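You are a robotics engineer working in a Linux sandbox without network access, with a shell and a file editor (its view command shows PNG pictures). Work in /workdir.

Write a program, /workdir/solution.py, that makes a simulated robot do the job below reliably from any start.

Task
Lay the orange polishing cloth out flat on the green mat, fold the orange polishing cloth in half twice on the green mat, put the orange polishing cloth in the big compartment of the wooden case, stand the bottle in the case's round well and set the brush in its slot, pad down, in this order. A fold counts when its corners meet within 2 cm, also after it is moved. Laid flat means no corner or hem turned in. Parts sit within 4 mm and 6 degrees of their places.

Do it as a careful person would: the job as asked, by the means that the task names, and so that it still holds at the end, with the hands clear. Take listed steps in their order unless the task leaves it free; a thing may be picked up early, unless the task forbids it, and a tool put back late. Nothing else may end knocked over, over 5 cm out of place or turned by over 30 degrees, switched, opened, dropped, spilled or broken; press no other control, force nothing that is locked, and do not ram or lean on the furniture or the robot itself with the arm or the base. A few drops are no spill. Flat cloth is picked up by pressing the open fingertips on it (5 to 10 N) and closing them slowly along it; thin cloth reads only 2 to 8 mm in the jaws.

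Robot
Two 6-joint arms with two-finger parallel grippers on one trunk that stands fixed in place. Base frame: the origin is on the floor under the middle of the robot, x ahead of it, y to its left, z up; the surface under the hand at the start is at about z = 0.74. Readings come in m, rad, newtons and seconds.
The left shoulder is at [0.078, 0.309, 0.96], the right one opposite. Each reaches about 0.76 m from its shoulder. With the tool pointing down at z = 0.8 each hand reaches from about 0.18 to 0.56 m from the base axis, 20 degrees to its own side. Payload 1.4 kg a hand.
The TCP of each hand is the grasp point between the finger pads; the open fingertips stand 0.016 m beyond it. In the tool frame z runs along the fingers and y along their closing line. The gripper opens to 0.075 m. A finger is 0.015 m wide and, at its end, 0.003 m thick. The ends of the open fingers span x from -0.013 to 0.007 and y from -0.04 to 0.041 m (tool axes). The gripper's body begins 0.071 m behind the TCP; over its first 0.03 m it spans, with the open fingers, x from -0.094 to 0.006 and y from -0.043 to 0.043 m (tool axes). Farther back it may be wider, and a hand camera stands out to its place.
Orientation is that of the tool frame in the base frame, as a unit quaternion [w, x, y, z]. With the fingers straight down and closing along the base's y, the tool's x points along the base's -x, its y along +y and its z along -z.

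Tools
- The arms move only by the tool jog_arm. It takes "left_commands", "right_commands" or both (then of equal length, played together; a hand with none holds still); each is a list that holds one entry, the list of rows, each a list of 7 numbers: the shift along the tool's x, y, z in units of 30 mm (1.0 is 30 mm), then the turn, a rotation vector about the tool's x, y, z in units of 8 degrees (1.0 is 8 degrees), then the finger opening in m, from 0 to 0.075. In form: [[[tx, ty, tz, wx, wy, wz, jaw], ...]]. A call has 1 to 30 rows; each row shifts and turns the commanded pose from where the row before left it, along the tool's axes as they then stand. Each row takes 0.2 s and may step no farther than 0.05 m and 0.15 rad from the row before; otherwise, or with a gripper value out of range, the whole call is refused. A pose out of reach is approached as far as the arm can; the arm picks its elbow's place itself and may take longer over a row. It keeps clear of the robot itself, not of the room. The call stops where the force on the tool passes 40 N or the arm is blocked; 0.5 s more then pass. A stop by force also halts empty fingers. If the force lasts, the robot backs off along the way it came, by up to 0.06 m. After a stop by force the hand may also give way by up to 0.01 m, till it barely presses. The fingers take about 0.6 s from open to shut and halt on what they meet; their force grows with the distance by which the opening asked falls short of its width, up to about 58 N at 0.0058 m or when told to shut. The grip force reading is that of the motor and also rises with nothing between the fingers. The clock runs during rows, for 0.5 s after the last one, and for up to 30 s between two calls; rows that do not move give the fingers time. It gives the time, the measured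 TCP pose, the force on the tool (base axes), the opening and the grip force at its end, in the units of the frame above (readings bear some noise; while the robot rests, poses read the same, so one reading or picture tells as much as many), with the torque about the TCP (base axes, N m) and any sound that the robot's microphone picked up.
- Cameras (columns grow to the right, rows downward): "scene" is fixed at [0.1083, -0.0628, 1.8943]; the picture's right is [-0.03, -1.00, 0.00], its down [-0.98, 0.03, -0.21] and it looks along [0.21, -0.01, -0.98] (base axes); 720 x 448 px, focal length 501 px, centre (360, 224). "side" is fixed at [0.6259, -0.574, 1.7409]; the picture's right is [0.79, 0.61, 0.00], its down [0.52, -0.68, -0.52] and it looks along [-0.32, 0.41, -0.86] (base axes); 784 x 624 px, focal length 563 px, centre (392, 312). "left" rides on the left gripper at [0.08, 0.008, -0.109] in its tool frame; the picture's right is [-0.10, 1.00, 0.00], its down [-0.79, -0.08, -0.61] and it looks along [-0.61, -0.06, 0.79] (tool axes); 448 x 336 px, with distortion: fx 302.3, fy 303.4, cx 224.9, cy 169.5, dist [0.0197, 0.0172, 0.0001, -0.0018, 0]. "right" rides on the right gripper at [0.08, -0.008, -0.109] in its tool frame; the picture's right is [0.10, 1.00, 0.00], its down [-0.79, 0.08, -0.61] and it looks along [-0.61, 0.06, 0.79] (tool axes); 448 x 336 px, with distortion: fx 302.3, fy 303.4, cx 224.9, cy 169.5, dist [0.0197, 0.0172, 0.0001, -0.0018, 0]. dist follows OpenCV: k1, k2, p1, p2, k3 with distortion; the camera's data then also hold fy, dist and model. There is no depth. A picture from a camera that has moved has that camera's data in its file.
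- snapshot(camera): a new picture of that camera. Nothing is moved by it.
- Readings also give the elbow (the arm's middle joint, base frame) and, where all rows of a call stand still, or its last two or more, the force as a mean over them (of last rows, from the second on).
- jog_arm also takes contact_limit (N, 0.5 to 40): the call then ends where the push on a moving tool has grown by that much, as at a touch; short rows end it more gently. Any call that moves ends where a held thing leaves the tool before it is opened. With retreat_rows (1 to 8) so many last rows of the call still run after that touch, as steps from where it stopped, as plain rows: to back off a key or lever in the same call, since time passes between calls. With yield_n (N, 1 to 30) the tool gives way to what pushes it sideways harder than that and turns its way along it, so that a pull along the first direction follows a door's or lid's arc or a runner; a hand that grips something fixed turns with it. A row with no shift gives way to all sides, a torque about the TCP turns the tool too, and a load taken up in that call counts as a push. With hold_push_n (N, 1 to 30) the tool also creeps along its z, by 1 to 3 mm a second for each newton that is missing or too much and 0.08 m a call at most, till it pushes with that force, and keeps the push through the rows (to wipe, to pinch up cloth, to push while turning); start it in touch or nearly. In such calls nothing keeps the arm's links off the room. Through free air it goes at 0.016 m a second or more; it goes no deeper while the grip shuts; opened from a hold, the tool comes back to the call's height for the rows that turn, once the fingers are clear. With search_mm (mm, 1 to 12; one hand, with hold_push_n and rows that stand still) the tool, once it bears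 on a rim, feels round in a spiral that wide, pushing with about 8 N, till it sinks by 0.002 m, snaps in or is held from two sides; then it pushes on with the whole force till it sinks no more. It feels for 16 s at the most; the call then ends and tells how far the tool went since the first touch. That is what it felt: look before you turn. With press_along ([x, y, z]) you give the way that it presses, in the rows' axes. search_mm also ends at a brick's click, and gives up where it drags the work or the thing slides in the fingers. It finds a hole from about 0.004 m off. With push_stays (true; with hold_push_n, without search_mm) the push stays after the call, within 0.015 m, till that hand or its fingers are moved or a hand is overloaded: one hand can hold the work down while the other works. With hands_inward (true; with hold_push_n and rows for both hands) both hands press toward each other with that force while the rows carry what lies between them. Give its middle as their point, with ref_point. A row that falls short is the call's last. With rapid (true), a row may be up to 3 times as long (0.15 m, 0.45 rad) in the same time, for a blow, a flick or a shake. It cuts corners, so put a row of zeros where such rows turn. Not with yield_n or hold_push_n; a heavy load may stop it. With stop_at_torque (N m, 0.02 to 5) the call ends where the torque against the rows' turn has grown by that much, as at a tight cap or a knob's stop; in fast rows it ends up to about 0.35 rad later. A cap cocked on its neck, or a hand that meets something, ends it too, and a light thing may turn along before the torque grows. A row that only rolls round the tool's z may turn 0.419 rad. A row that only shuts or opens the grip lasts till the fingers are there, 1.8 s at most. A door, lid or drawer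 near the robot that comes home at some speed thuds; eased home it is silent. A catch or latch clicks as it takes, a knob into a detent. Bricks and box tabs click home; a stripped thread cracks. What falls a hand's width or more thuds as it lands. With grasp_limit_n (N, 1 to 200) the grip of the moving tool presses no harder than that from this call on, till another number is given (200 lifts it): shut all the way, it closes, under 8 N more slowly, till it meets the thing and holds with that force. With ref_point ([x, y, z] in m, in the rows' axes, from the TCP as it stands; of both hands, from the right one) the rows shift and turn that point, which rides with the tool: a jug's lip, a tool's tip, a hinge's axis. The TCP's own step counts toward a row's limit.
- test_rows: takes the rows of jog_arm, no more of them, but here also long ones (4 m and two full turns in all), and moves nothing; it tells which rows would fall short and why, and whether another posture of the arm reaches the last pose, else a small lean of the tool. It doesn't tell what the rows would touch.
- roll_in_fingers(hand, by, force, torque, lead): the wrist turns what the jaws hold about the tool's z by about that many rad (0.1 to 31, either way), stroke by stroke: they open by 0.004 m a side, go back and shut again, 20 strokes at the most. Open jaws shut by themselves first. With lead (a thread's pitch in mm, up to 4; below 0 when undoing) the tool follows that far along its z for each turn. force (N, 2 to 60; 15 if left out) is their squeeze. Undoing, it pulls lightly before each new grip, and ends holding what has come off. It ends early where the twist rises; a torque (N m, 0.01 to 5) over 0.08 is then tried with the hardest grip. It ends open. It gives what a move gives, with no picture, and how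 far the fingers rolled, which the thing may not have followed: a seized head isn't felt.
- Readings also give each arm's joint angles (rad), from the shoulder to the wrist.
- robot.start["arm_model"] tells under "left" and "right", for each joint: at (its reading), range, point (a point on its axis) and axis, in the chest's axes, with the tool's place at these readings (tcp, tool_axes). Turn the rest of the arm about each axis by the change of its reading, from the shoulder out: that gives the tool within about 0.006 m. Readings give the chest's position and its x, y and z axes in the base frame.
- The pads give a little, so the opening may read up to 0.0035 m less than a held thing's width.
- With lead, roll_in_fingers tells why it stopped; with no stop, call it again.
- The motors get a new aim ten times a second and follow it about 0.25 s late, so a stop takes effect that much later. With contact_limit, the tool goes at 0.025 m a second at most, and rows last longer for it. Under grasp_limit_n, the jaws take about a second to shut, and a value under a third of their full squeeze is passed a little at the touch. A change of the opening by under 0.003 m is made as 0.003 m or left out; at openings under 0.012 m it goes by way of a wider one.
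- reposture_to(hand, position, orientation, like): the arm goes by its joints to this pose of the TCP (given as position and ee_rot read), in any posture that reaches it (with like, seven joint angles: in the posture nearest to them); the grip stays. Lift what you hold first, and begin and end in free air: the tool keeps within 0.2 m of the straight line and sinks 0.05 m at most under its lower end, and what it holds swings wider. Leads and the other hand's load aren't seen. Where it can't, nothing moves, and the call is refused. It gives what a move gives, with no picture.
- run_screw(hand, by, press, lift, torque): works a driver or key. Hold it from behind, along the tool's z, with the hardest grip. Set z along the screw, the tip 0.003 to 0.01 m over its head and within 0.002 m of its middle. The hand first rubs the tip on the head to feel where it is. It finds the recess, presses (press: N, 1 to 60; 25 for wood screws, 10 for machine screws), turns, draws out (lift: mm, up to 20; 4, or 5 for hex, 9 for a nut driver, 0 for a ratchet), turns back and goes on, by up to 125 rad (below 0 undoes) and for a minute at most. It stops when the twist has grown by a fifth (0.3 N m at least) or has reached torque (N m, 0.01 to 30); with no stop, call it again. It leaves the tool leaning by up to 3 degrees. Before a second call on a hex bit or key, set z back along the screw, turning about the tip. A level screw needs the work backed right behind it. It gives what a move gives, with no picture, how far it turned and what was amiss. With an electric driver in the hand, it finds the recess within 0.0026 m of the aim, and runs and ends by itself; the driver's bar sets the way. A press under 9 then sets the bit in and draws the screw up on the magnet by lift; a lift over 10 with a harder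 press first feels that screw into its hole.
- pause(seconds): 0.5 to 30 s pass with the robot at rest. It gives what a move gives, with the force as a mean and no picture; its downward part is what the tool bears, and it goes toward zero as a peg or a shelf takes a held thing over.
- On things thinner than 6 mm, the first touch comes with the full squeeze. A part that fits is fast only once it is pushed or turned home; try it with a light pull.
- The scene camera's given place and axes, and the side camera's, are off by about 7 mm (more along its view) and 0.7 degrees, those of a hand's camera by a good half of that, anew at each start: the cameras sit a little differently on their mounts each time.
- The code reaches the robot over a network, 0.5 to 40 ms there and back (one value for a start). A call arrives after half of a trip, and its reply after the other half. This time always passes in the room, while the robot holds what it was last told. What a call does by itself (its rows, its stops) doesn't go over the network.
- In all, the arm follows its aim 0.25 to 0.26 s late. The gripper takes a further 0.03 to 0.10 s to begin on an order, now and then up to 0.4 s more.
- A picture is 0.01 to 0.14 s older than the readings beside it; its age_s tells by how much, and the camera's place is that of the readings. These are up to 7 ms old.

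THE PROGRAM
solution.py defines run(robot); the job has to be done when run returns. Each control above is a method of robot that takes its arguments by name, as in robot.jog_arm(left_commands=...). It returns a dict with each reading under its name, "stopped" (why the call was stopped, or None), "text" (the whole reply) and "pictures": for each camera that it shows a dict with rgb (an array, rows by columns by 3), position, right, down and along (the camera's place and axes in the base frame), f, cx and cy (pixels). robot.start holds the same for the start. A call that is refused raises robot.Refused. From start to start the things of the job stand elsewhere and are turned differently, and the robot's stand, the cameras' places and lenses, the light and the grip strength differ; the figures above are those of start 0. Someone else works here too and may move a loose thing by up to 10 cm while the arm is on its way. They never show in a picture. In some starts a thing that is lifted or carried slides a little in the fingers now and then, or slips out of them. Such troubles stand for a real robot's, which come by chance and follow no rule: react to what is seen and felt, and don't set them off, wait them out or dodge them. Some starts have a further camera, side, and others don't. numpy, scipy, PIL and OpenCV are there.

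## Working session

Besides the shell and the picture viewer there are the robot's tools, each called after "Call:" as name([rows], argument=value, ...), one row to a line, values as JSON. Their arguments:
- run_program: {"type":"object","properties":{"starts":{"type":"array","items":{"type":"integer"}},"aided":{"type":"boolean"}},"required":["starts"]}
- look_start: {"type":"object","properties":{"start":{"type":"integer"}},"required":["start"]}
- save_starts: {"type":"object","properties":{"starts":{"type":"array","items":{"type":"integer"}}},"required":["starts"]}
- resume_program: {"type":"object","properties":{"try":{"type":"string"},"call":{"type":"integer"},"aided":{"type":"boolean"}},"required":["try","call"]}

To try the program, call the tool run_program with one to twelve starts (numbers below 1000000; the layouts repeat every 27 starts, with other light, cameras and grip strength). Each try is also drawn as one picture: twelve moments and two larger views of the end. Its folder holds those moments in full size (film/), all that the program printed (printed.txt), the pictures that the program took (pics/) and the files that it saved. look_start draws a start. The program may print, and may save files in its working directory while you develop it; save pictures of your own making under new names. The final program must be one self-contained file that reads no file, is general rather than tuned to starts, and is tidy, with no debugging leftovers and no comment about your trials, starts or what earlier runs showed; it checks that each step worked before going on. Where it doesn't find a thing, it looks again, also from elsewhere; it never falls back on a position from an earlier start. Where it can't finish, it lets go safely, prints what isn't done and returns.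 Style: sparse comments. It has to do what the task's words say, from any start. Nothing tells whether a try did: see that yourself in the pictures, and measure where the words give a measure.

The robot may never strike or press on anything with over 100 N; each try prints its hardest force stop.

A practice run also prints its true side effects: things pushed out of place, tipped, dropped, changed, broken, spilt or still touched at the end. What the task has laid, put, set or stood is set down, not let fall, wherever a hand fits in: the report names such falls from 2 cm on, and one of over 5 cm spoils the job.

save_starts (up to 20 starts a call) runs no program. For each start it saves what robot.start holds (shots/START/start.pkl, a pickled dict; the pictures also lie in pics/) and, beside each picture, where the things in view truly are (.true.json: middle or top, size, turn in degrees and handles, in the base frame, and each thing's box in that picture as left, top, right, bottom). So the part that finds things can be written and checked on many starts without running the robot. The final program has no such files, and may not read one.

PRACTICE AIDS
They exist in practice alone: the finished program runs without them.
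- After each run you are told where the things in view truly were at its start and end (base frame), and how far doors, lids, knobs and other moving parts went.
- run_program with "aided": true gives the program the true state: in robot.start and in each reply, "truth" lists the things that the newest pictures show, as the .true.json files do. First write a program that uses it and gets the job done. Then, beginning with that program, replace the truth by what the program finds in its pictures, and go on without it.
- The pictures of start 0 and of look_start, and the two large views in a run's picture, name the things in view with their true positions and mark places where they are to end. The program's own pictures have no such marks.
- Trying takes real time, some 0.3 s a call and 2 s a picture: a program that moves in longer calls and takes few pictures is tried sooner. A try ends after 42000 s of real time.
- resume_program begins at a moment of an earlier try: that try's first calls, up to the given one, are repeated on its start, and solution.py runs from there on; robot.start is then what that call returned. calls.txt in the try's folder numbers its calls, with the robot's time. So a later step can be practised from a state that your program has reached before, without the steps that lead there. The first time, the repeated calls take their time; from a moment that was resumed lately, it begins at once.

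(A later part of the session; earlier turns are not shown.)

View /workdir/view/t.png

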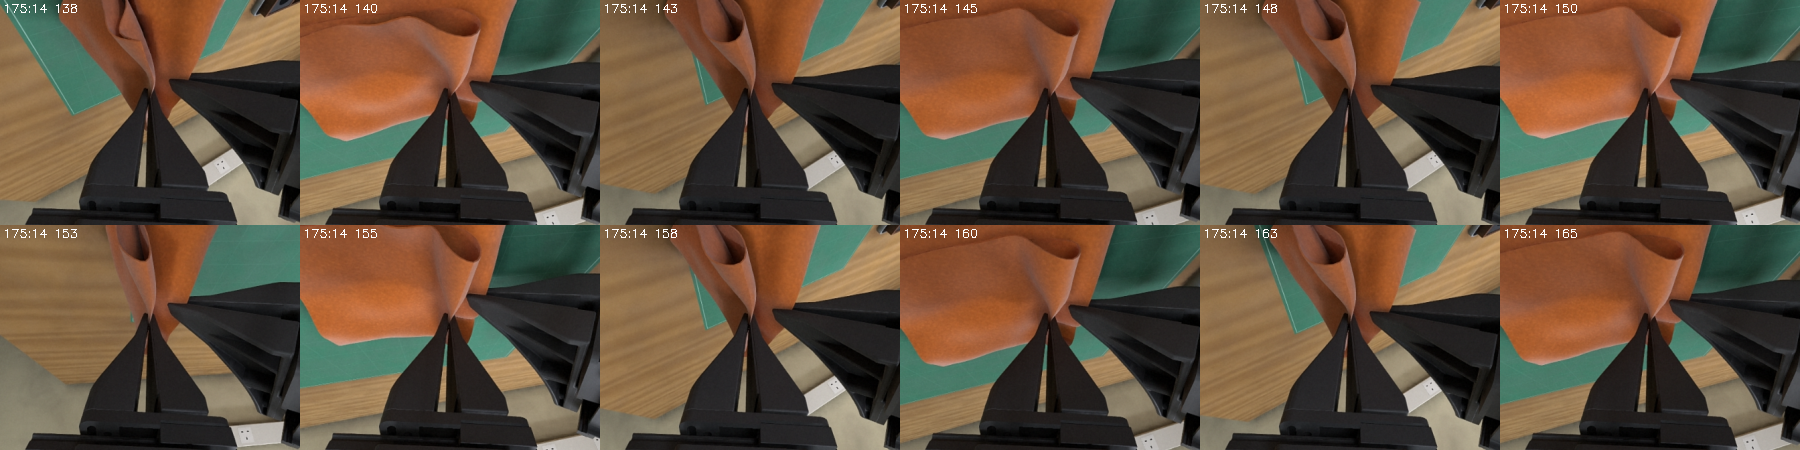

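```bash
cd /workdir && ls && ls src tools && wc src/*.py && cat src/e_fold.py
```

```text
pics
runs
shots
solution.py
src
src_bak_060
src_bak_108
src_bak_127
src_bak_128
src_bak_136
src_bak_161
src_bak_166
start0
tools
view
src:
a_core.py
b_hands.py
c_see.py
d_spread.py
dev.py
e_fold.py
exp1.py
exp10.py
exp11.py
exp12.py
exp13.py
exp14.py
exp15.py
exp16.py
exp17.py
exp18.py
exp19.py
exp2.py
exp20.py
exp21.py
exp22.py
exp23.py
exp24.py
exp25.py
exp26.py
exp27.py
exp28.py
exp29.py
exp3.py
exp30.py
exp31.py
exp32.py
exp33.py
exp34.py
exp35.py
exp36.py
exp37.py
exp38.py
exp4.py
exp40.py
exp41.py
exp42.py
exp43.py
exp44.py
exp45.py
exp46.py
exp47.py
exp48.py
exp49.py
exp5.py
exp50.py
exp51.py
exp52.py
exp53.py
exp54.py
exp55.py
exp56.py
exp57.py
exp58.py
exp59.py
exp6.py
exp60.py
exp61.py
exp62.py
exp63.py
exp64.py
exp65.py
exp66.py
exp7.py
exp70.py
exp71.py
exp72.py
exp73.py
exp74.py
exp75.py
exp76.py
exp8.py
exp9.py
exp_cal.py
f_things.py
full.py
g_stow.py
h_run.py
k.py
kin0.py
old_fold.py
x_book.py
x_flip.py
x_util.py

tools:
both.sh
build.py
cal10.py
cal11.py
cal12.py
cal13.py
cal14.py
cal15.py
cal16.py
cal17.py
cal9.py
calfit.py
calfit2.py
calfit3.py
calfit4.py
caseortho.py
cl.py
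coarse.py
col.py
colfit.py
crop.py
down.txt
drawshape.py
dry.py
dry0.py
dry2.py
dry3.py
ed.py
edges.py
f1.py
f2.py
fittest.py
flat.txt
fp.py
jaws.py
k1.py
k2.py
kp.py
last.sh
lg.sh
lib.py
lying.py
mid.py
near.py
off.py
ortho.py
ov.py
over.py
overview.py
poses.py
raw.py
ridge.txt
seq.py
shapefit.py
side.py
square.txt
story.py
strip.txt
sum.sh
t1.py
t2.py
t3.py
t4.py
t5.py
t6.py
tile.py
tips.py
tips2.py
v.sh
zoom.py
zz.py
   650   3744  28861 src/a_core.py
   214   1368   9916 src/b_hands.py
   135    856   7111 src/c_see.py
   335   1986  15224 src/d_spread.py
    99    666   6100 src/dev.py
   227   1635  12314 src/e_fold.py
    47    275   2406 src/exp1.py
    36    220   1694 src/exp10.py
    16     91    656 src/exp11.py
    21    102    777 src/exp12.py
    22    134   1000 src/exp13.py
     4     10     95 src/exp14.py
    15     86    722 src/exp15.py
    21    116    864 src/exp16.py
    29    196   1498 src/exp17.py
    18    127   1053 src/exp18.py
     5     10     98 src/exp19.py
    19    153   1265 src/exp2.py
    19    172   1192 src/exp20.py
    30    229   1693 src/exp21.py
    27    114   1048 src/exp22.py
    21    136    988 src/exp23.py
    21    153   1094 src/exp24.py
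    40    291   2031 src/exp25.py
    46    326   2328 src/exp26.py
    66    549   3910 src/exp27.py
    49    386   2757 src/exp28.py
    28    212   1538 src/exp29.py
    60    359   2792 src/exp3.py
    33    248   1815 src/exp30.py
    57    495   3398 src/exp31.py
    51    476   3294 src/exp32.py
    11     44    434 src/exp33.py
    23    135    948 src/exp34.py
    34    251   1616 src/exp35.py
    27    192   1177 src/exp36.py
    47    370   2476 src/exp37.py
    72    581   4098 src/exp38.py
    37    261   1725 src/exp4.py
    16     65    641 src/exp40.py
    18    139    939 src/exp41.py
    30    205   1441 src/exp42.py
    31    251   1677 src/exp43.py
    10     26    242 src/exp44.py
    36    255   1914 src/exp45.py
    21    171   1195 src/exp46.py
    21    188   1289 src/exp47.py
    20    119    889 src/exp48.py
     8     38    290 src/exp49.py
    25    212   1467 src/exp5.py
    38    338   2334 src/exp50.py
    19    138   1046 src/exp51.py
    32    282   2062 src/exp52.py
    12     66    511 src/exp53.py
    36    327   2281 src/exp54.py
    10     37    313 src/exp55.py
    64    473   3661 src/exp56.py
    13     47    444 src/exp57.py
    39    268   2073 src/exp58.py
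    25    165   1305 src/exp59.py
    36    231   1611 src/exp6.py
     9     31    269 src/exp60.py
    19    185   1357 src/exp61.py
    29    204   1582 src/exp62.py
    18     86    738 src/exp63.py
     5     21    165 src/exp64.py
    17    154   1118 src/exp65.py
    22    131   1095 src/exp66.py
    28    235   1553 src/exp7.py
    58    509   3859 src/exp70.py
    42    383   2792 src/exp71.py
    10     94    680 src/exp72.py
    58    466   3524 src/exp73.py
     6     17    137 src/exp74.py
     9     33    281 src/exp75.py
    34    332   2380 src/exp76.py
     5     15    164 src/exp8.py
    50    421   3015 src/exp9.py
    49    142   2632 src/exp_cal.py
   191   1199   9456 src/f_things.py
     4      8     76 src/full.py
   237   1312  10119 src/g_stow.py
    33    112    979 src/h_run.py
    31     67   1383 src/k.py
    45    113   2031 src/kin0.py
   167   1114   7868 src/old_fold.py
    61    471   3266 src/x_book.py
    50    353   2617 src/x_flip.py
    54    336   2566 src/x_util.py
  4613  30340 231333 total


# ---------------------------------------------------------------- folding and packing the cloth

FOUR_LAYERS = 0.002
BRINK = (-0.04, 0.07), (-0.015, 0.04), (0.03, 0.028)
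QUARTER, TILT, LEAN, NEAR = 0.0655, 0.47, 0.58, 0.016
RAMP = (-0.16, 0.15, 0), (-0.16, 0.125, 0), (-0.115, 0.1, 0.2), (-0.075, 0.07, 0.4), (-0.035, 0.038, 0.35), (0, 0.018, 0.27)
LAY1, END, UPPER = True, 0.075, 0.016  # DEV
GP, LE2, LE3 = 0.036, 0.7, 0.7  # DEV


def unmoved(view, shape):
    """Whether a hand's camera still finds the cloth where the survey did."""
    cloth, bare = (view.sample(mask, shape.grid.points(0.004)) > 0.5 for mask in cloth_pixels(view))
    depth = shape.depth()
    steep = np.linalg.norm(shape.grid.xy - view.pos[:2], axis=-1) < 1.6 * (view.pos[2] - TABLE)
    wrong = steep & bare & (depth > 0.012) | largest(steep & cloth) & (depth < -0.015) & (depth > -0.035)
    if wrong.sum() * shape.grid.step ** 2 > 1e-4: print('   unmoved', int(wrong.sum() * shape.grid.step ** 2 * 1e6)); _moved.append((view.__dict__, shape.mask, shape.grid.origin)); pickle.dump(_moved, open('moved.pkl', 'wb'))  # DEV
    return wrong.sum() * shape.grid.step ** 2 < 0.0005


def halved(rig, places):
    """Raises the ridge a little and tells whether the cloth then reaches equally far on both sides of each hand."""
    rig.move({arm: tipped(xy, 0.03, R) for arm, (xy, R) in places.items()}, speed=0.08, rest=1)
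    spans = []
    for arm in places:
        view, grip, yaw = rig.look(arm), tip(arm)[:2], facing(arm.pose[1])
        for side in (1, -1):
            points = np.array([[at(grip + t * way(yaw) + s * way(yaw + side * np.pi / 2), 0.002)
                                for s in np.arange(0.07, 0.135, 0.001)] for t in np.arange(0, 0.025, 0.003)])
            spans.append(0.07 + 0.001 * np.median(view.sample(cloth_pixels(view)[0], points).sum(1)))
        keep(rig, 'tent', [view]); c = (own(rig)[:, :2] - grip) @ rot([0, 0, yaw])[:2, :2]; c = c[c[:, 0] < 0.1]; c = c[np.argsort(-c[:, 1])]; print('  [%d] tent' % rig.robot.n, arm.side[0], mm(spans[-2:]), 'true', mm(c[:, 1]), mm(c[:, 0]), 'w', mm(arm.width * 10))  # DEV
    return np.ptp(spans) < 0.012


def take_middle(rig, shape):
    """Each hand pinches the cloth's middle line halfway between the centre and the hem."""
    corners = shape.box()[0]
    hems = {side: (corners[1, side] + corners[-1, side]) / 2 for side in (1, -1)}
    centre, across = (hems[1] + hems[-1]) / 2, unit(hems[1] - hems[-1])
    centre = (rim(shape, centre, across) + rim(shape, centre, -across)) / 2
    places = {arm: (centre + arm.sign * QUARTER * across, tool(heading(-arm.sign * across), TILT)) for arm in rig.arms}
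    if min(arm.margin(tipped(xy, 0, R)) for arm, (xy, R) in places.items()) < 0.04:
        near = {arm: corners[-1, arm.sign] + 0.014 * np.array([1, -arm.sign]) for arm in rig.arms}
        stroke(rig, {arm: (xy, xy + [-0.022, 0.004]) for arm, xy in near.items()})
        raise Setback("the cloth was out of reach")
    must(rig.swing({arm: tipped(xy + arm.sign * 0.04 * across, 0.06, R) for arm, (xy, R) in places.items()}, jaw=GAP))
    must(all(unmoved(rig.look(arm), shape) for arm in places), "the cloth has been moved")
    if not (pinch(rig, places, ease=0.019) and halved(rig, places)):
        iron(rig, places)
        raise Setback("the pinch missed the middle")
    say(rig, 'pinched')  # DEV


def pair(rig, path, **options):
    """Moves the two hands that hold the crease through (middle, height, yaw, gap, shut, lean, roll). `shut` turns them
    like the covers of a book, `lean` parts their bodies and `roll` inclines both to the left."""
    def pose(arm, middle, height, yaw, gap, shut=0.0, lean=0.0, roll=0.0):
        frame = rot([0, 0, yaw]) @ rot([-roll, 0, 0])
        offset = frame @ [0, arm.sign * gap / 2, 0]
        R = frame @ tool(arm.sign * (shut - np.pi / 2), TILT, -arm.sign * lean)
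        return tipped(middle + offset[:2], height + offset[2], R)

    must(rig.move({arm: [pose(arm, *step) for step in path] for arm in rig.arms}, **options))


def fold(rig, shape):
    """The cloth is lifted by its middle line and laid down halved. The hands keep their hold on the crease, close
    the strip like a book and lay it down again."""
    mat, (left, right) = rig.mat, rig.arms
    take_middle(rig, shape)
    gap, middle, yaw = between(rig), (tip(left) + tip(right))[:2] / 2, mat.yaw
    x = np.clip(mat.local([0.44, 0])[0], -0.078, 0.0)
    spot = mat.point(x, np.clip(-mat.centre[1], -0.04, 0.06))
    pair(rig, [(middle - [0.01, 0], 0.06, yaw, gap), (spot, 0.14, yaw, gap)], speed=0.1)
    if LAY1:  # DEV
      pair(rig, [(mat.point(rig.edge + s, lane(rig)), height, yaw, gap) for s, height in ((-0.045, 0.14), *BRINK)]
         + [(mat.point(-0.03, lane(rig)), 0.015, yaw, gap)], speed=0.12, rest=2)
      shot(rig, 'side' if 'side' in rig.fixed else 'scene', 'f'); say(rig, 'down1')  # DEV
      pair(rig, [(mat.point(-0.05, lane(rig)), 0.07, yaw, gap), (spot, 0.15, yaw, gap)], speed=0.12)
    pair(rig, [(spot, 0.15, yaw, np.hypot(NEAR * np.sin(shut), gap * np.cos(shut)), shut, LEAN * (shut / 1.57) ** 1.1)
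               for shut in np.linspace(0, np.pi / 2, 7)], speed=0.12, rest=1)
    shot(rig, left, 'f'); say(rig, 'shut ' + spreadof(rig))  # DEV
    crease = mat.point(x, np.clip(-mat.centre[1], 0.0, END))
    pair(rig, [(crease + s * way(yaw + np.pi / 2), height, yaw, NEAR, np.pi / 2, LEAN, roll) for s, height, roll in RAMP],
         speed=0.12, rest=1)
    shot(rig, right, 'f'); say(rig, 'down ' + spreadof(rig))  # DEV
    unclasp(rig, [left], 0.012)
    lead(rig, left, crease, yaw, TILT, [(0.035, 0.03, -0.8), (0.06, 0.08, -0.6)], speed=0.08)
    rig.park(left)
    lead(rig, right, crease, yaw, TILT, [(UPPER, 0.018, -0.6)], rest=1)
    unclasp(rig, [right], 0.02)
    lead(rig, right, crease, yaw, TILT, [(UPPER + 0.035, 0.022, -0.5), (UPPER + 0.045, 0.08, 0)], speed=0.08)


def rim(shape, centre, outward):
    """The middle of the outline's side that faces this way."""
    d = shape.ring - centre
    far = (d @ outward)[(np.abs(cross(d, outward)) < 0.03) & (d @ outward > 0.03)]
    must(len(far), "the cloth has been moved")
    return centre + np.median(far) * outward


def wedge(rig, shape, centre, yaw, stack):
    """One finger of the left hand bears on the folded cloth while the other wedges under its crease, which runs along
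    `yaw` to the left of the centre. Unlike a pinch, this takes all layers."""
    arm, gap, outward = rig.left, GP, way(yaw + np.pi / 2)
    inner = centre + 0.035 * outward

    def closing(width, tilt, rise=0.0):
        lean = np.arcsin(min(stack / (width + 0.003), 0.55))
        R, toe = tool(yaw, tilt, -lean), np.array([min(0.005, 0.04 * tilt - 0.003), -width / 2, TIP])
        return (at(inner, min(stack, np.sin(lean) * (width + 0.003)) + rise) - R @ toe, R), toe

    def bearing(width, push):
        pose, toe = closing(width, tilt)
        return arm.pressing(pose, push, toe)

    tilt = max(np.arange(0, 0.65, 0.05), key=lambda t: min(0.12, *(arm.margin(closing(w, t)[0]) for w in (gap, 0.006))))
    must(arm.margin(closing(gap, tilt)[0]) > 0.03, "the cloth is out of reach")
    must(hover(rig, {arm: (inner, tool(yaw, tilt))}, gap))
    view = rig.look(arm)
    must(unmoved(view, shape), "the cloth has been moved")
    inner = rim(Shape([view], Grid(inner, 0.06, 0.0005), height=stack), centre, outward) - (gap - 0.008) * outward
    must(rig.move({arm: [closing(gap, tilt, rise)[0] for rise in (0.04, 0.006)]}, speed=0.1))
    rig.send({arm: [(bearing(gap, push), gap) for push in (0, 2.5, 5, 5)]
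              + [(bearing(width, 5), width) for width in np.arange(gap - 0.004, 0.011, -0.004)]
              + [(bearing(0.006, 5), 0)] * 2})
    shot(rig, arm, 'f'); say(rig, 'shut tilt %.2f' % tilt)  # DEV
    if not (clasps(arm) and arm.width > FOUR_LAYERS):
        arm.holding = 0.0
        rig.send({arm: [(bearing(width, 2.5), width) for width in np.linspace(0.006, gap, 5)]})
        rig.move({arm: closing(gap, tilt, 0.03)[0]}, speed=0.1)
        raise Setback("the left hand did not get under all layers")
    return inner, tilt


def lead(rig, arm, origin, yaw, tilt, path, speed=0.1, rest=0):
    """Takes a hand, a crease along `yaw` in its jaws, through (shift to the left, height, lean)."""
    poses = [nearest(rig, arm, origin + s * way(yaw + np.pi / 2), height, tool(yaw, tilt, lean))
             for s, height, lean in path]
    must(rig.move({arm: poses}, speed=speed, rest=rest))


def pack(rig, shape):
    """The cloth hangs flat from the upright hand; its tail is drawn over the bay's wall to keep all layers taut."""
    centre, yaw, _ = shape.misfit(SQUARE)
    yaw = wrap(yaw, np.pi / 2)
    crease, tilt = wedge(rig, shape, centre, yaw, 0.006)
    lead(rig, rig.left, crease, yaw, tilt, [(-0.005, 0.03, -0.3), (-0.03, 0.08, 0), (-0.06, 0.125, 0), (-0.06, 0.17, 0)])
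    bay, yaw = rig.case.point(BAY), heading(rig.case.R[:, 1]) - np.pi / 2
    lead(rig, rig.left, bay, yaw, tilt, [(0.11, 0.17, 0), (0.11, 0.13, 0)], speed=0.15, rest=2)
    shot(rig, rig.left, 'h'); checkpoint(rig)  # DEV
    lead(rig, rig.left, bay, yaw, tilt, [(0.075, 0.105, 0.1), (0.03, 0.075, 0.4), (-0.005, 0.05, 0.7), (-0.03, 0.03, LE3),
                               (-0.046, 0.022, LE3)], rest=1)
    unclasp(rig, [rig.left], 0.018)
    lead(rig, rig.left, bay, yaw, tilt, [(-0.058, 0.03, LE3), (-0.078, 0.052, LE3), (-0.078, 0.1, 0.5)], speed=0.08)


def on_case(rig):
    """The cloth in or on the case, whose wood is of its hue but darker."""
    rig.left.jaw = OPEN
    view = inspect(rig, rig.left, at(rig.case.point(BAY), FLOOR), 0.24)
    keep(rig, 'bay', [view])  # DEV
    return Shape([view], Grid(rig.case.point((0, 0)), 0.24, 0.001), height=FLOOR + 0.004, dimmest=-0.55)


def is_packed(rig):
    shape = on_case(rig)
    if shape.area > 0.001: print('   bay', spreadof(rig), mm(shape.misfit(SQUARE)[2]), mm(np.ptp(shape.ring, axis=0)), mm(np.abs([rig.case.local(xy) - BAY for xy in shape.ring]).max(0)))  # DEV
    return shape.fits(SQUARE, 0.014) and max(np.abs(rig.case.local(xy) - BAY).max() for xy in shape.ring) < 0.083


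def fetch(rig):
    """Takes hold of the cloth if it lies in the case or on top of it."""
    arm = rig.left
    for _ in range(3):
        rig.park()
        on_table = survey(rig).area
        shape = on_case(rig)
        in_bay = np.abs((shape.grid.xy - rig.case.point(BAY)) @ rig.case.R[:2, :2]).max(-1) < 0.045
        if shape.area > 0.001 and shape.depth()[in_bay].max() > 0.02:
            spot = shape.deepest(in_bay), FLOOR
        elif shape.area > 0.001 and on_table < 0.003 and shape.depth().max() > 0.015:
            spot = shape.deepest(), RIM
        else:
            return False
        if take_top(rig, [arm], *spot):
            return True
        release(rig, [arm])
    return False


def advance(rig, step, shape, size):
    """Tries the step, and again if the cloth is left as it was; returns the outline that comes of it."""
    for _ in range(3):
        try:
            step(rig, shape)
            done = True
        except Setback as setback:
            print('  setback', step.__name__, setback)  # DEV
            must(not any(arm.holding for arm in rig.arms), setback)
            done = False
        release(rig, rig.arms)
        shape = survey(rig)
        say(rig, step.__name__ + ' %s' % (mm([shape.misfit(z)[2] for z in (FLAT, STRIP, SQUARE)]) if shape.area > 0.001 else None))  # DEV
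        if shape.area > 0.001: print('   spread', spreadof(rig), 'extents', mm(cv2.minAreaRect(shape.ring.astype(np.float32))[1]), 'yaw %.2f' % shape.misfit(size)[1])  # DEV
        if done or not shape.fits(size, 0.012):
            break
    return shape


def fold_and_pack(rig):
    for attempt in range(10):
        try:
            shape = advance(rig, fold, spread(rig, attempt > 0), FLAT)
            must(shape.fits(SQUARE, 0.011), "the folds are askew")
            locate_case(rig)
            advance(rig, pack, shape, SQUARE)
            must(is_packed(rig), "the cloth does not lie folded in the case")
            return
        except Setback as setback:
            print("Spreading the cloth anew:", setback)
        if not any(arm.holding for arm in rig.arms):
            fetch(rig)
    raise Failed("the cloth would not stay folded")
```

```bash
cd /workdir && cat src/b_hands.py && cat src/dev.py && cat src/exp75.py src/exp76.py
```

```text
# ---------------------------------------------------------------- fingertips on the table

POINT = np.array([0.005, 0, TIP])
HULL = np.array([[0.115, 0.03, -0.085], [0.115, -0.03, -0.085], [-0.094, 0.043, -0.071],
                 [-0.094, -0.043, -0.071], [0.006, 0.043, -0.071], [0.006, -0.043, -0.071]])
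BALLS = np.array([[-0.01, 0, -0.035, 0.028], [-0.045, 0, -0.1, 0.055], [-0.045, 0, -0.165, 0.067],
                  [-0.05, 0, -0.23, 0.065], [0.085, 0, -0.11, 0.035]])
ROLL = 1.8
GAP = 0.046
LIGHT = 0.3


def tipped(xy, height, R):
    """The pose that puts the fingertips at this place."""
    return at(xy, height) - R @ POINT, R


def tip(arm):
    p, R = arm.pose
    return p + R @ POINT - at([0, 0])


def facing(R):
    """The yaw of an orientation, whatever its lean."""
    axis = np.cross(R[:, 2], -UP)
    upright = rot(unit(axis) * np.arctan2(norm(axis), -R[2, 2])) @ R
    return heading(-upright[:, 0])


def clearance(rig, pose):
    """How far the gripper's body and camera keep off the table, the things on it and the trunk."""
    p, R = pose
    hull = p + HULL @ R.T - at([0, 0])
    gaps = hull[:, 2]
    for centre, half, top in rig.obstacles:
        gaps = np.minimum(gaps, np.maximum((np.abs(hull[:, :2] - centre) - half).max(1) - 0.012, hull[:, 2] - top))
    wrist, lens = p + R @ WRIST, p + R @ BALLS[4, :3]
    return np.array([gaps.min() - 0.008, max(wrist[0] - 0.22, wrist[2] - 1.03),
                     max(lens[0] - 0.2, lens[2] - 0.93, abs(lens[1]) - 0.38)])


def clear(rig, pose):
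    return clearance(rig, pose).min() > 0


def apart(poses):
    """The gap between the two hands."""
    sets = []
    for arm, (p, R) in poses.items():
        pivots = arm.chain(arm.joints((p, R))[0])[1]
        sets.append((np.vstack([p + BALLS[:, :3] @ R.T, pivots[3], (pivots[2] + pivots[3]) / 2]),
                     np.r_[BALLS[:, 3], 0.053, 0.045]))
    (a, ra), (b, rb) = sets
    return (np.linalg.norm(a[:, None] - b, axis=2) - ra[:, None] - rb).min()


def rollable(arm, xy, yaw):
    return arm.bearing(xy) + np.clip(wrap(yaw - arm.bearing(xy)), -ROLL, ROLL)


def reach(rig, arm, xy, height, yaw, least=0.0, skew=0.0):
    """Fingertips at this place, leaning by `least` or as much more as is needed; `skew` keeps the wrist to its side."""
    out = arm.bearing(xy) - arm.sign * skew
    axis = np.array([np.sin(out), -np.cos(out), 0])
    upright, best = tool(rollable(arm, xy, yaw)), None
    for tilt in np.r_[np.arange(least, 1.45, 0.04), np.arange(least - 0.04, -0.6, -0.04)]:
        pose = tipped(xy, height, rot(tilt * axis) @ upright)
        margin = arm.margin(pose) if clear(rig, pose) else -9
        if margin > 0.12:
            return pose
        if best is None or margin > best[0]:
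            best = margin, pose
    return best[1]


def nearest(rig, arm, xy, height, R, beside=None):
    """Fingertips at this place, the tool turned from R no more than joints, trunk and the other hand's pose demand."""
    ideal = tipped(xy, height, R)
    shift, turned = arm.nominal(ideal)[0] - ideal[0], arm.nominal(ideal)[1]

    def misses(change):
        pose = tipped(xy, height, rot(change) @ R)
        room = apart({arm: pose, rig.other(arm): beside}) - 0.03 if beside else 0
        slack = arm.joints((pose[0] + shift, rot(change) @ turned))[1] - 0.12
        return np.r_[change * [1, 1, 1.5], 15 * np.minimum(np.r_[slack, 6 * clearance(rig, pose), 6 * room], 0)]

    return tipped(xy, height, rot(least_squares(misses, np.zeros(3), xtol=1e-3).x) @ R)


def carry(rig, paths, speed=0.2, least=0.3, skew=0.0, **options):
    """Takes fingertips through waypoints (x, y, height, yaw); `least` and `skew` hold for both hands, or come in pairs."""
    least, skew = (dict(zip(rig.arms, np.broadcast_to(value, 2))) for value in (least, skew))
    last = {arm: np.r_[arm.aim[0] + arm.aim[1] @ POINT - at([0, 0]), facing(arm.aim[1])] for arm in paths}
    tilt = {arm: np.arccos(min(1, -arm.aim[1][2, 2])) for arm in paths}
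    goals = {arm: [] for arm in paths}
    for i in range(max(len(path) for path in paths.values())):
        ends = {arm: np.array(path[min(i, len(path) - 1)], float) for arm, path in paths.items()}
        for arm in paths:
            for w in (last[arm], ends[arm]):
                w[3] = rollable(arm, w, w[3])
        count = max(max(norm(ends[a][:3] - last[a][:3]) / (0.2 * speed), abs(ends[a][3] - last[a][3]) / 0.11)
                    for a in paths)
        count = max(1, int(np.ceil(count)))
        for arm, k in product(paths, range(count)):
            w = last[arm] + (ends[arm] - last[arm]) * (k + 1) / count
            tilt[arm] += np.clip(least[arm] - tilt[arm], -0.07, 0.07)
            goals[arm].append(reach(rig, arm, w[:2], w[2], w[3], tilt[arm], skew[arm]))
        last = ends
    return rig.move(goals, speed=0.21, **options)


def pinch_tool(rig, arm, xy, ridge, slack=0.7, least=0.0, beside=None, flips=(0, np.pi)):
    """An orientation that sets both fingertips down, about `ridge` running between them, or None."""
    out, other = arm.bearing(xy), rig.other(arm)
    options = product(flips, np.linspace(-slack, slack, 2 * int(slack / 0.1) + 1), np.arange(least, 0.66, 0.05))
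    options = sorted(options, key=lambda o: 2 * abs(o[1]) + 1.2 * o[2] + 0.3 * abs(wrap(ridge + o[0] + o[1] - out)))
    for (margin, room), (flip, turn, tilt) in product(((0.1, 0.04), (0.1, 0.015), (0.04, 0.015)), options):
        yaw = ridge + flip + turn
        if abs(wrap(yaw - out)) < ROLL + 0.15 * (len(flips) == 1):
            R = tool(yaw, tilt * np.sign(np.cos(yaw - out)))
            low = tipped(xy, 0, R)
            if (arm.margin(low) > margin and arm.margin(tipped(xy, 0.03, R)) > margin - 0.02 and clear(rig, low)
                    and apart({arm: low, other: beside or other.aim}) > room):
                return R
    return None


def hover(rig, places, gap, height=0.07):
    """Holds each hand over its place so that its camera has the place in sight."""
    poses = {}
    for arm, (xy, R) in places.items():
        sight = R @ unit([-0.36, 0, 1])
        p = at(xy) - R @ arm.lens
        poses[arm] = p + sight * (TABLE + height - (p + R @ POINT)[2]) / sight[2], R
        if arm.margin(poses[arm]) < 0.02 or not clear(rig, poses[arm]):
            poses[arm] = reach(rig, arm, xy, height, facing(R), np.arccos(min(1, -R[2, 2])))
    return rig.swing(poses, jaw=gap)


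def pinch(rig, places, gap=GAP, push=6.0, floor=0.0, ease=0.0):
    """Each arm presses its open fingertips on the cloth at its (xy, orientation) and shuts them.
    At the opening `ease` they stop pressing: the ridge then stands, and stays in their middle."""
    def bear(steps):
        rig.send({arm: [(arm.pressing(tipped(xy, floor, R), force), jaw) for force, jaw in steps]
                  for arm, (xy, R) in places.items()})

    down = {arm: [tipped(xy, floor + h, R) for h in (0.03, 0.008)] for arm, (xy, R) in places.items()}
    if not rig.move(down, speed=0.12, jaw=gap):
        return None
    bear([(force, gap) for force in np.linspace(0, push, 4)])
    if ease:
        bear([(push, jaw) for jaw in np.linspace(gap, ease, int((gap - ease) / 0.005) + 1)[1:]] + [(LIGHT, ease)] * 3)
        bear([(LIGHT, jaw) for jaw in np.linspace(ease, 0, 5)[1:]])
    else:
        rig.grip(list(places), 0, 4)
    rig.move({arm: tipped(xy, floor + 0.015, R) for arm, (xy, R) in places.items()}, speed=0.1)
    return all([clasps(arm) for arm in places])


def clasps(arm):
    """Whether there is cloth in the shut jaws; if so, each move from now on watches that it stays."""
    arm.holding = 0.0007 if arm.width > 0.0007 else 0.0
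    return bool(arm.holding)


def unclasp(rig, arms, gap):
    for arm in arms:
        arm.holding = 0.0
    rig.grip(arms, gap, 2)


def back_off(rig, arms):
    """Draws each hand back along its fingers and up."""
    poses = {arm: arm.aim for arm in arms if tip(arm)[2] < 0.13}
    if poses:
        rig.swing({arm: (p - 0.04 * R[:, 2] + UP * max(0.01, 0.06 - tip(arm)[2]), R) for arm, (p, R) in poses.items()})


def let_go(rig, arms, gap=0.025):
    unclasp(rig, arms, gap)
    back_off(rig, arms)


def iron(rig, places, gap=GAP + 0.004, shift=(0, 0), push=2.5):
    """Undoes a pinch: the fingertips bear lightly on the cloth and spread it as they open."""
    rig.move({arm: tipped(xy, 0.006, R) for arm, (xy, R) in places.items()}, speed=0.1)
    for arm in places:
        arm.holding = 0.0
    rig.send({arm: [(arm.pressing(tipped(xy + t * np.array(shift), 0, R), push), t * gap)
                    for t in (0, 0, 0.25, 0.5, 0.75, 1, 1)] for arm, (xy, R) in places.items()})
    rig.move({arm: [tipped(xy + shift, h, R) for h in (0.01, 0.04)] for arm, (xy, R) in places.items()}, speed=0.12)


def stroke(rig, strokes):
    """Each arm sets its shut fingertips on the cloth and drags it along its (from, to)."""
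    def along(arm, share, height):
        start, end = strokes[arm]
        return nearest(rig, arm, start + (end - start) * share, height, tools[arm])

    tools = {}
    for arm, (start, end) in strokes.items():
        far = max(start, end, key=lambda xy: norm(xy - arm.base))
        yaw = arm.bearing(far) - 1.5 * arm.sign * (norm(far - arm.base) > 0.57)
        tools[arm] = reach(rig, arm, far, 0.01, yaw, 0.3)[1]
    must(rig.swing({arm: reach(rig, arm, strokes[arm][0], 0.06, facing(R), np.arccos(-R[2, 2]))
                    for arm, R in tools.items()}, jaw=0))
    must(rig.move({arm: [along(arm, 0, height) for height in (0.03, 0.006)] for arm in tools}, speed=0.12))
    count = 1 + int(max(norm(end - start) for start, end in strokes.values()) / 0.01)
    shares = np.r_[0, 0, np.arange(1, count + 1) / count, 1]
    must(rig.send({arm: [(arm.pressing(along(arm, t, 0), 3.0), 0) for t in shares] for arm in tools}))
    rig.move({arm: [along(arm, 1, height) for height in (0.01, 0.03)] for arm in tools}, speed=0.12)
    rig.park()


# ---- DEV
import pickle, base64, time as _time
np.set_printoptions(precision=3, suppress=True, linewidth=170)
import builtins
def print(*a, **k):
    with open('log.txt', 'a') as f: builtins.print(*a, file=f, **k)
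LIMIT = 600
class Spy:
    def __init__(s, robot):
        s.r = robot; s.start = robot.start; s.Refused = robot.Refused; s.truth = {}; s.n = 0; s.t = 0
        s.note(robot.start)
    def note(s, r):
        for x in r.get('truth', []): s.truth[x['name']] = x
        s.t = r.get('time', s.t)
    def __getattr__(s, k):
        def f(**kw):
            if s.t > LIMIT: raise Failed('dev limit')
            r = getattr(s.r, k)(**kw); s.n += 1; s.note(r)
            if k == 'jog_arm':
                for l in r['text'].split('\n'):
                    if 'out of reach' in l: print('   !', s.n, l[:170])
                if r['stopped'] and 'contact_limit' not in kw: print('   ! stopped', s.n, r['stopped'][11:90], [f.name for f in __import__('traceback').extract_stack()][-5:-2], r['left_wrist_force'], r['right_wrist_force'], r['left_position'], r['right_position'])
            return r
        return f
def tru(rig, P):
    P = np.array(P, float); m = np.array(rig.robot.truth['green mat']['top'])
    P[..., :2] = (P[..., :2] - m[:2]) @ rig.mat.R[:2, :2].T + rig.mat.centre
    return P
def own(rig): return tru(rig, rig.robot.truth['orange polishing cloth']['own_corners'])
def mm(v): return np.round(np.asarray(v) * 1000).astype(int).tolist()
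_states = {}
def checkpoint(rig, **extra):
    _states[rig.robot.n] = dict(mat=(rig.mat.centre, rig.mat.yaw), fixed=rig.fixed, wood=rig.wood, obstacles=rig.obstacles, case=rig.case and (rig.case.p, rig.case.R), extra=extra, truth=dict(rig.robot.truth),
        arms=[(a.error, a.command, a.jaw, a.holding, a.body) for a in rig.arms])
    pickle.dump(_states, open('state.pkl', 'wb'))
def say(rig, what, look=False, **extra):
    if look: keep(rig, what, rig.overview()[::-1])
    checkpoint(rig, **extra)
    t = rig.robot.truth.get('orange polishing cloth')
    if t is None or what in ('over', 'stowed', 'cal'): print('[%d %.0fs] %s' % (rig.robot.n, rig.robot.t, what)); return
    print('[%d %.0fs] %s open %.2f top %d' % (rig.robot.n, rig.robot.t, what, t['lies_open'], 1000 * (t['top_z'] - TABLE)),
          str(mm(own(rig) - at(rig.mat.centre))).replace(' ', ''), 'w', mm([a.width * 10 for a in rig.arms]))
    if t['top_z'] < 0.7: raise Failed('fell')
def begin(robot):
    rig = Rig(Spy(robot))
    if RESUME:
        now = np.r_[rig.left.reading[0], rig.right.reading[0]]
        def off(z):
            a, b = z[1]['truth'].get('orange polishing cloth'), rig.robot.truth.get('orange polishing cloth')
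            return norm(np.r_[z[1]['arms'][0][1][0], z[1]['arms'][1][1][0]] - now) + (norm(np.array(a['own_corners']) - b['own_corners']) if b else 0)
        n, s = min(pickle.loads(base64.b64decode(RESUME)), key=off)
        if 'orange polishing cloth' not in rig.robot.truth:
            rig.robot.snapshot(camera='scene'); n, s = min(pickle.loads(base64.b64decode(RESUME)), key=off); n += 1
        rig.mat = Mat(*s['mat']); rig.fixed = s['fixed']; rig.robot.n = n
        rig.robot.truth = {**s['truth'], **rig.robot.truth}
        for a, z in zip(rig.arms, s['arms']): a.error, a.command, a.jaw, a.holding, a.body = z
        for a in rig.arms: a.error = np.r_[a.error, 0, 0, 0][:20]; a.holding *= not (a.holding < 0.001 and a.width > 0.015)
        rig.wood, rig.obstacles = s['wood'], s['obstacles']
        rig.extra = s['extra']; rig.edge = -0.185
        if s.get('case'): rig.case = Case(*s['case'])
        if not any(a.holding for a in rig.arms) and all(tip(a)[2] > 0.15 for a in rig.arms):
            for a in rig.arms: a.astray = True; a.command = a.nominal(rig.home(a))
            rig.park()
    else:
        rig.calibrate(); say(rig, 'cal')
    return rig
real_run = run
def spreadof(rig):
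    c = own(rig); return '%d/%d' % (mm(np.linalg.norm(c[:, None, :2] - c[:, :2], axis=2).max()), mm(np.linalg.norm(c[:, None] - c, axis=2).max()))
def run(robot):
    try: main(robot)
    except Exception:
        import traceback; print('EXC', traceback.format_exc().strip().split('\n')[-1], [(f.name, f.lineno) for f in traceback.extract_tb(__import__('sys').exc_info()[2])][1:-2])
_data = []; _moved = []
def keep(rig, label, views, **extra):
    t = rig.robot.truth.get('orange polishing cloth')
    _data.append(dict(label=label, n=rig.robot.n, views=[dict(v.__dict__) for v in views], mat=(rig.mat.centre, rig.mat.yaw), own=own(rig) if t else None,
                      truth=dict(rig.robot.truth), tips=[tip(a) if a.holding else None for a in rig.arms], **extra))
    pickle.dump(_data[-1], open('d%03d.pkl' % len(_data), 'wb'))
def tell(rig, what, thing, view=None):
    name = {'Bottle': 'cleaner bottle', 'Brush': 'record brush', 'Case': 'wooden case'}[type(thing).__name__]
    t = rig.robot.truth.get(name)
    if view is not None: keep(rig, what, [view], thing=(type(thing).__name__, thing.p, thing.R))
    if t is None: print('  [%d] %s %s' % (rig.robot.n, what, name), mm(thing.p), 's%.2f' % thing.score); return
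    c = thing.p + thing.R[:, 2] * {'Bottle': 0.049, 'Brush': 0.015, 'Case': 0.018}[type(thing).__name__]
    T = tru(rig, t['centre'])
    cs = rig.robot.truth.get('wooden case')
    print('  [%d] %-9s %-6s err %s s%.2f tilt %.1f/%s yaw %.1f/%s' % (rig.robot.n, what, name.split()[-1], np.round((c - T) * 1000, 1), thing.score, np.degrees(np.arccos(min(1, thing.R[2, 2]))), t['tilt'],
          np.degrees(heading(thing.R[:, 0]) - rig.mat.yaw), t['yaw'] + 90), 'in case', mm(np.array(t['centre']) - [*cs['centre'][:2], TABLE]) if cs else '')
def shot(rig, arm, label): keep(rig, label, [rig.look(arm)])
def all3(rig, label, third='side'):
    for cam in (rig.left, rig.right, third if third in rig.fixed else 'scene'): shot(rig, cam, label)
def closeups(rig, what):
    rig.park(); views = rig.overview()[::-1]
    c = at(tru(rig, rig.robot.truth['orange polishing cloth']['centre']))
    keep(rig, what, views + [inspect(rig, rig.left, c, 0.17)])
    rig.park(); say(rig, what)
def main(robot):
    global LIMIT
    LIMIT = 900
    rig = begin(robot)
    shape = survey(rig); say(rig, 'flat')
    shape = advance(rig, fold, shape, FLAT)
    locate_case(rig)
    advance(rig, pack, shape, SQUARE)
    say(rig, 'PACKED %s %s' % (is_packed(rig), spreadof(rig)))
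def main(robot):
    global LIMIT
    LIMIT = 900
    rig = begin(robot)
    shape = survey(rig); say(rig, 'flat')
    mat, (left, right) = rig.mat, rig.arms
    take_middle(rig, shape)
    gap, middle, yaw = between(rig), (tip(left) + tip(right))[:2] / 2, mat.yaw
    x = -0.078
    spot = mat.point(x, np.clip(-mat.centre[1], -0.04, 0.06))
    pair(rig, [(middle - [0.01, 0], 0.06, yaw, gap), (spot, 0.14, yaw, gap)], speed=0.1)
    pair(rig, [(spot, 0.15, yaw, np.hypot(NEAR * np.sin(shut), gap * np.cos(shut)), shut, LEAN * (shut / 1.57) ** 1.1)
               for shut in np.linspace(0, np.pi / 2, 7)], speed=0.12, rest=1)
    shot(rig, left, 'x'); say(rig, 'shut ' + spreadof(rig))
    variants(rig, spot)

def rel(rig, name, yaw):
    shot(rig, rig.right, 'f'); checkpoint(rig); c = own(rig)[:, :2]; Rz = rot([0, 0, yaw])[:2, :2]
    l, r = tip(rig.left)[:2], tip(rig.right)[:2]
    print(name, rig.robot.n, mm([(c[3] - l) @ Rz, (c[0] - l) @ Rz, (c[1] - r) @ Rz, (c[2] - r) @ Rz]), mm(own(rig)[[3, 0, 1, 2], 2] - TABLE), 'tips', mm(rig.mat.local(l)), mm((r - l) @ Rz))

def variants(rig, spot):
    yaw = rig.mat.yaw
    V = dict(base=(RAMP, 0.12),
      long=([(-0.22, 0.15, 0), (-0.22, 0.12, 0), (-0.17, 0.108, 0.1), (-0.12, 0.092, 0.2), (-0.075, 0.07, 0.4), (-0.035, 0.038, 0.35), (0, 0.018, 0.27)], 0.12),
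      fast=([(-0.22, 0.15, 0), (-0.22, 0.12, 0), (-0.18, 0.11, 0.1), (-0.14, 0.098, 0.2), (-0.1, 0.085, 0.3), (-0.067, 0.063, 0.35), (-0.035, 0.038, 0.35), (0, 0.018, 0.27)], 0.21),
      rolled=([(-0.22, 0.15, 0.3), (-0.22, 0.12, 0.45), (-0.17, 0.108, 0.5), (-0.12, 0.092, 0.55), (-0.075, 0.07, 0.55), (-0.035, 0.045, 0.5), (0, 0.022, 0.35)], 0.12),
      noroll=([(-0.22, 0.15, 0), (-0.22, 0.12, 0), (-0.17, 0.108, 0), (-0.12, 0.092, 0), (-0.075, 0.07, 0), (-0.035, 0.038, 0.1), (0, 0.018, 0.27)], 0.12),
      steep=([(-0.2, 0.15, 0), (-0.2, 0.12, 0), (-0.17, 0.108, 0.1), (-0.145, 0.085, 0.2), (-0.11, 0.055, 0.4), (-0.035, 0.04, 0.35), (0, 0.018, 0.27)], 0.12))
    for name, (path, speed) in V.items():
        P = lambda path: [(spot + s * way(yaw + np.pi / 2), height, yaw, NEAR, np.pi / 2, LEAN, roll) for s, height, roll in path]
        pair(rig, P(path[:2]), speed=0.15, rest=1); rel(rig, '   hang', yaw)
        pair(rig, P(path[2:]), speed=speed, rest=1); rel(rig, name, yaw)
        pair(rig, P([(-0.02, 0.06, 0.2), (-0.07, 0.14, 0)]), speed=0.15)
```

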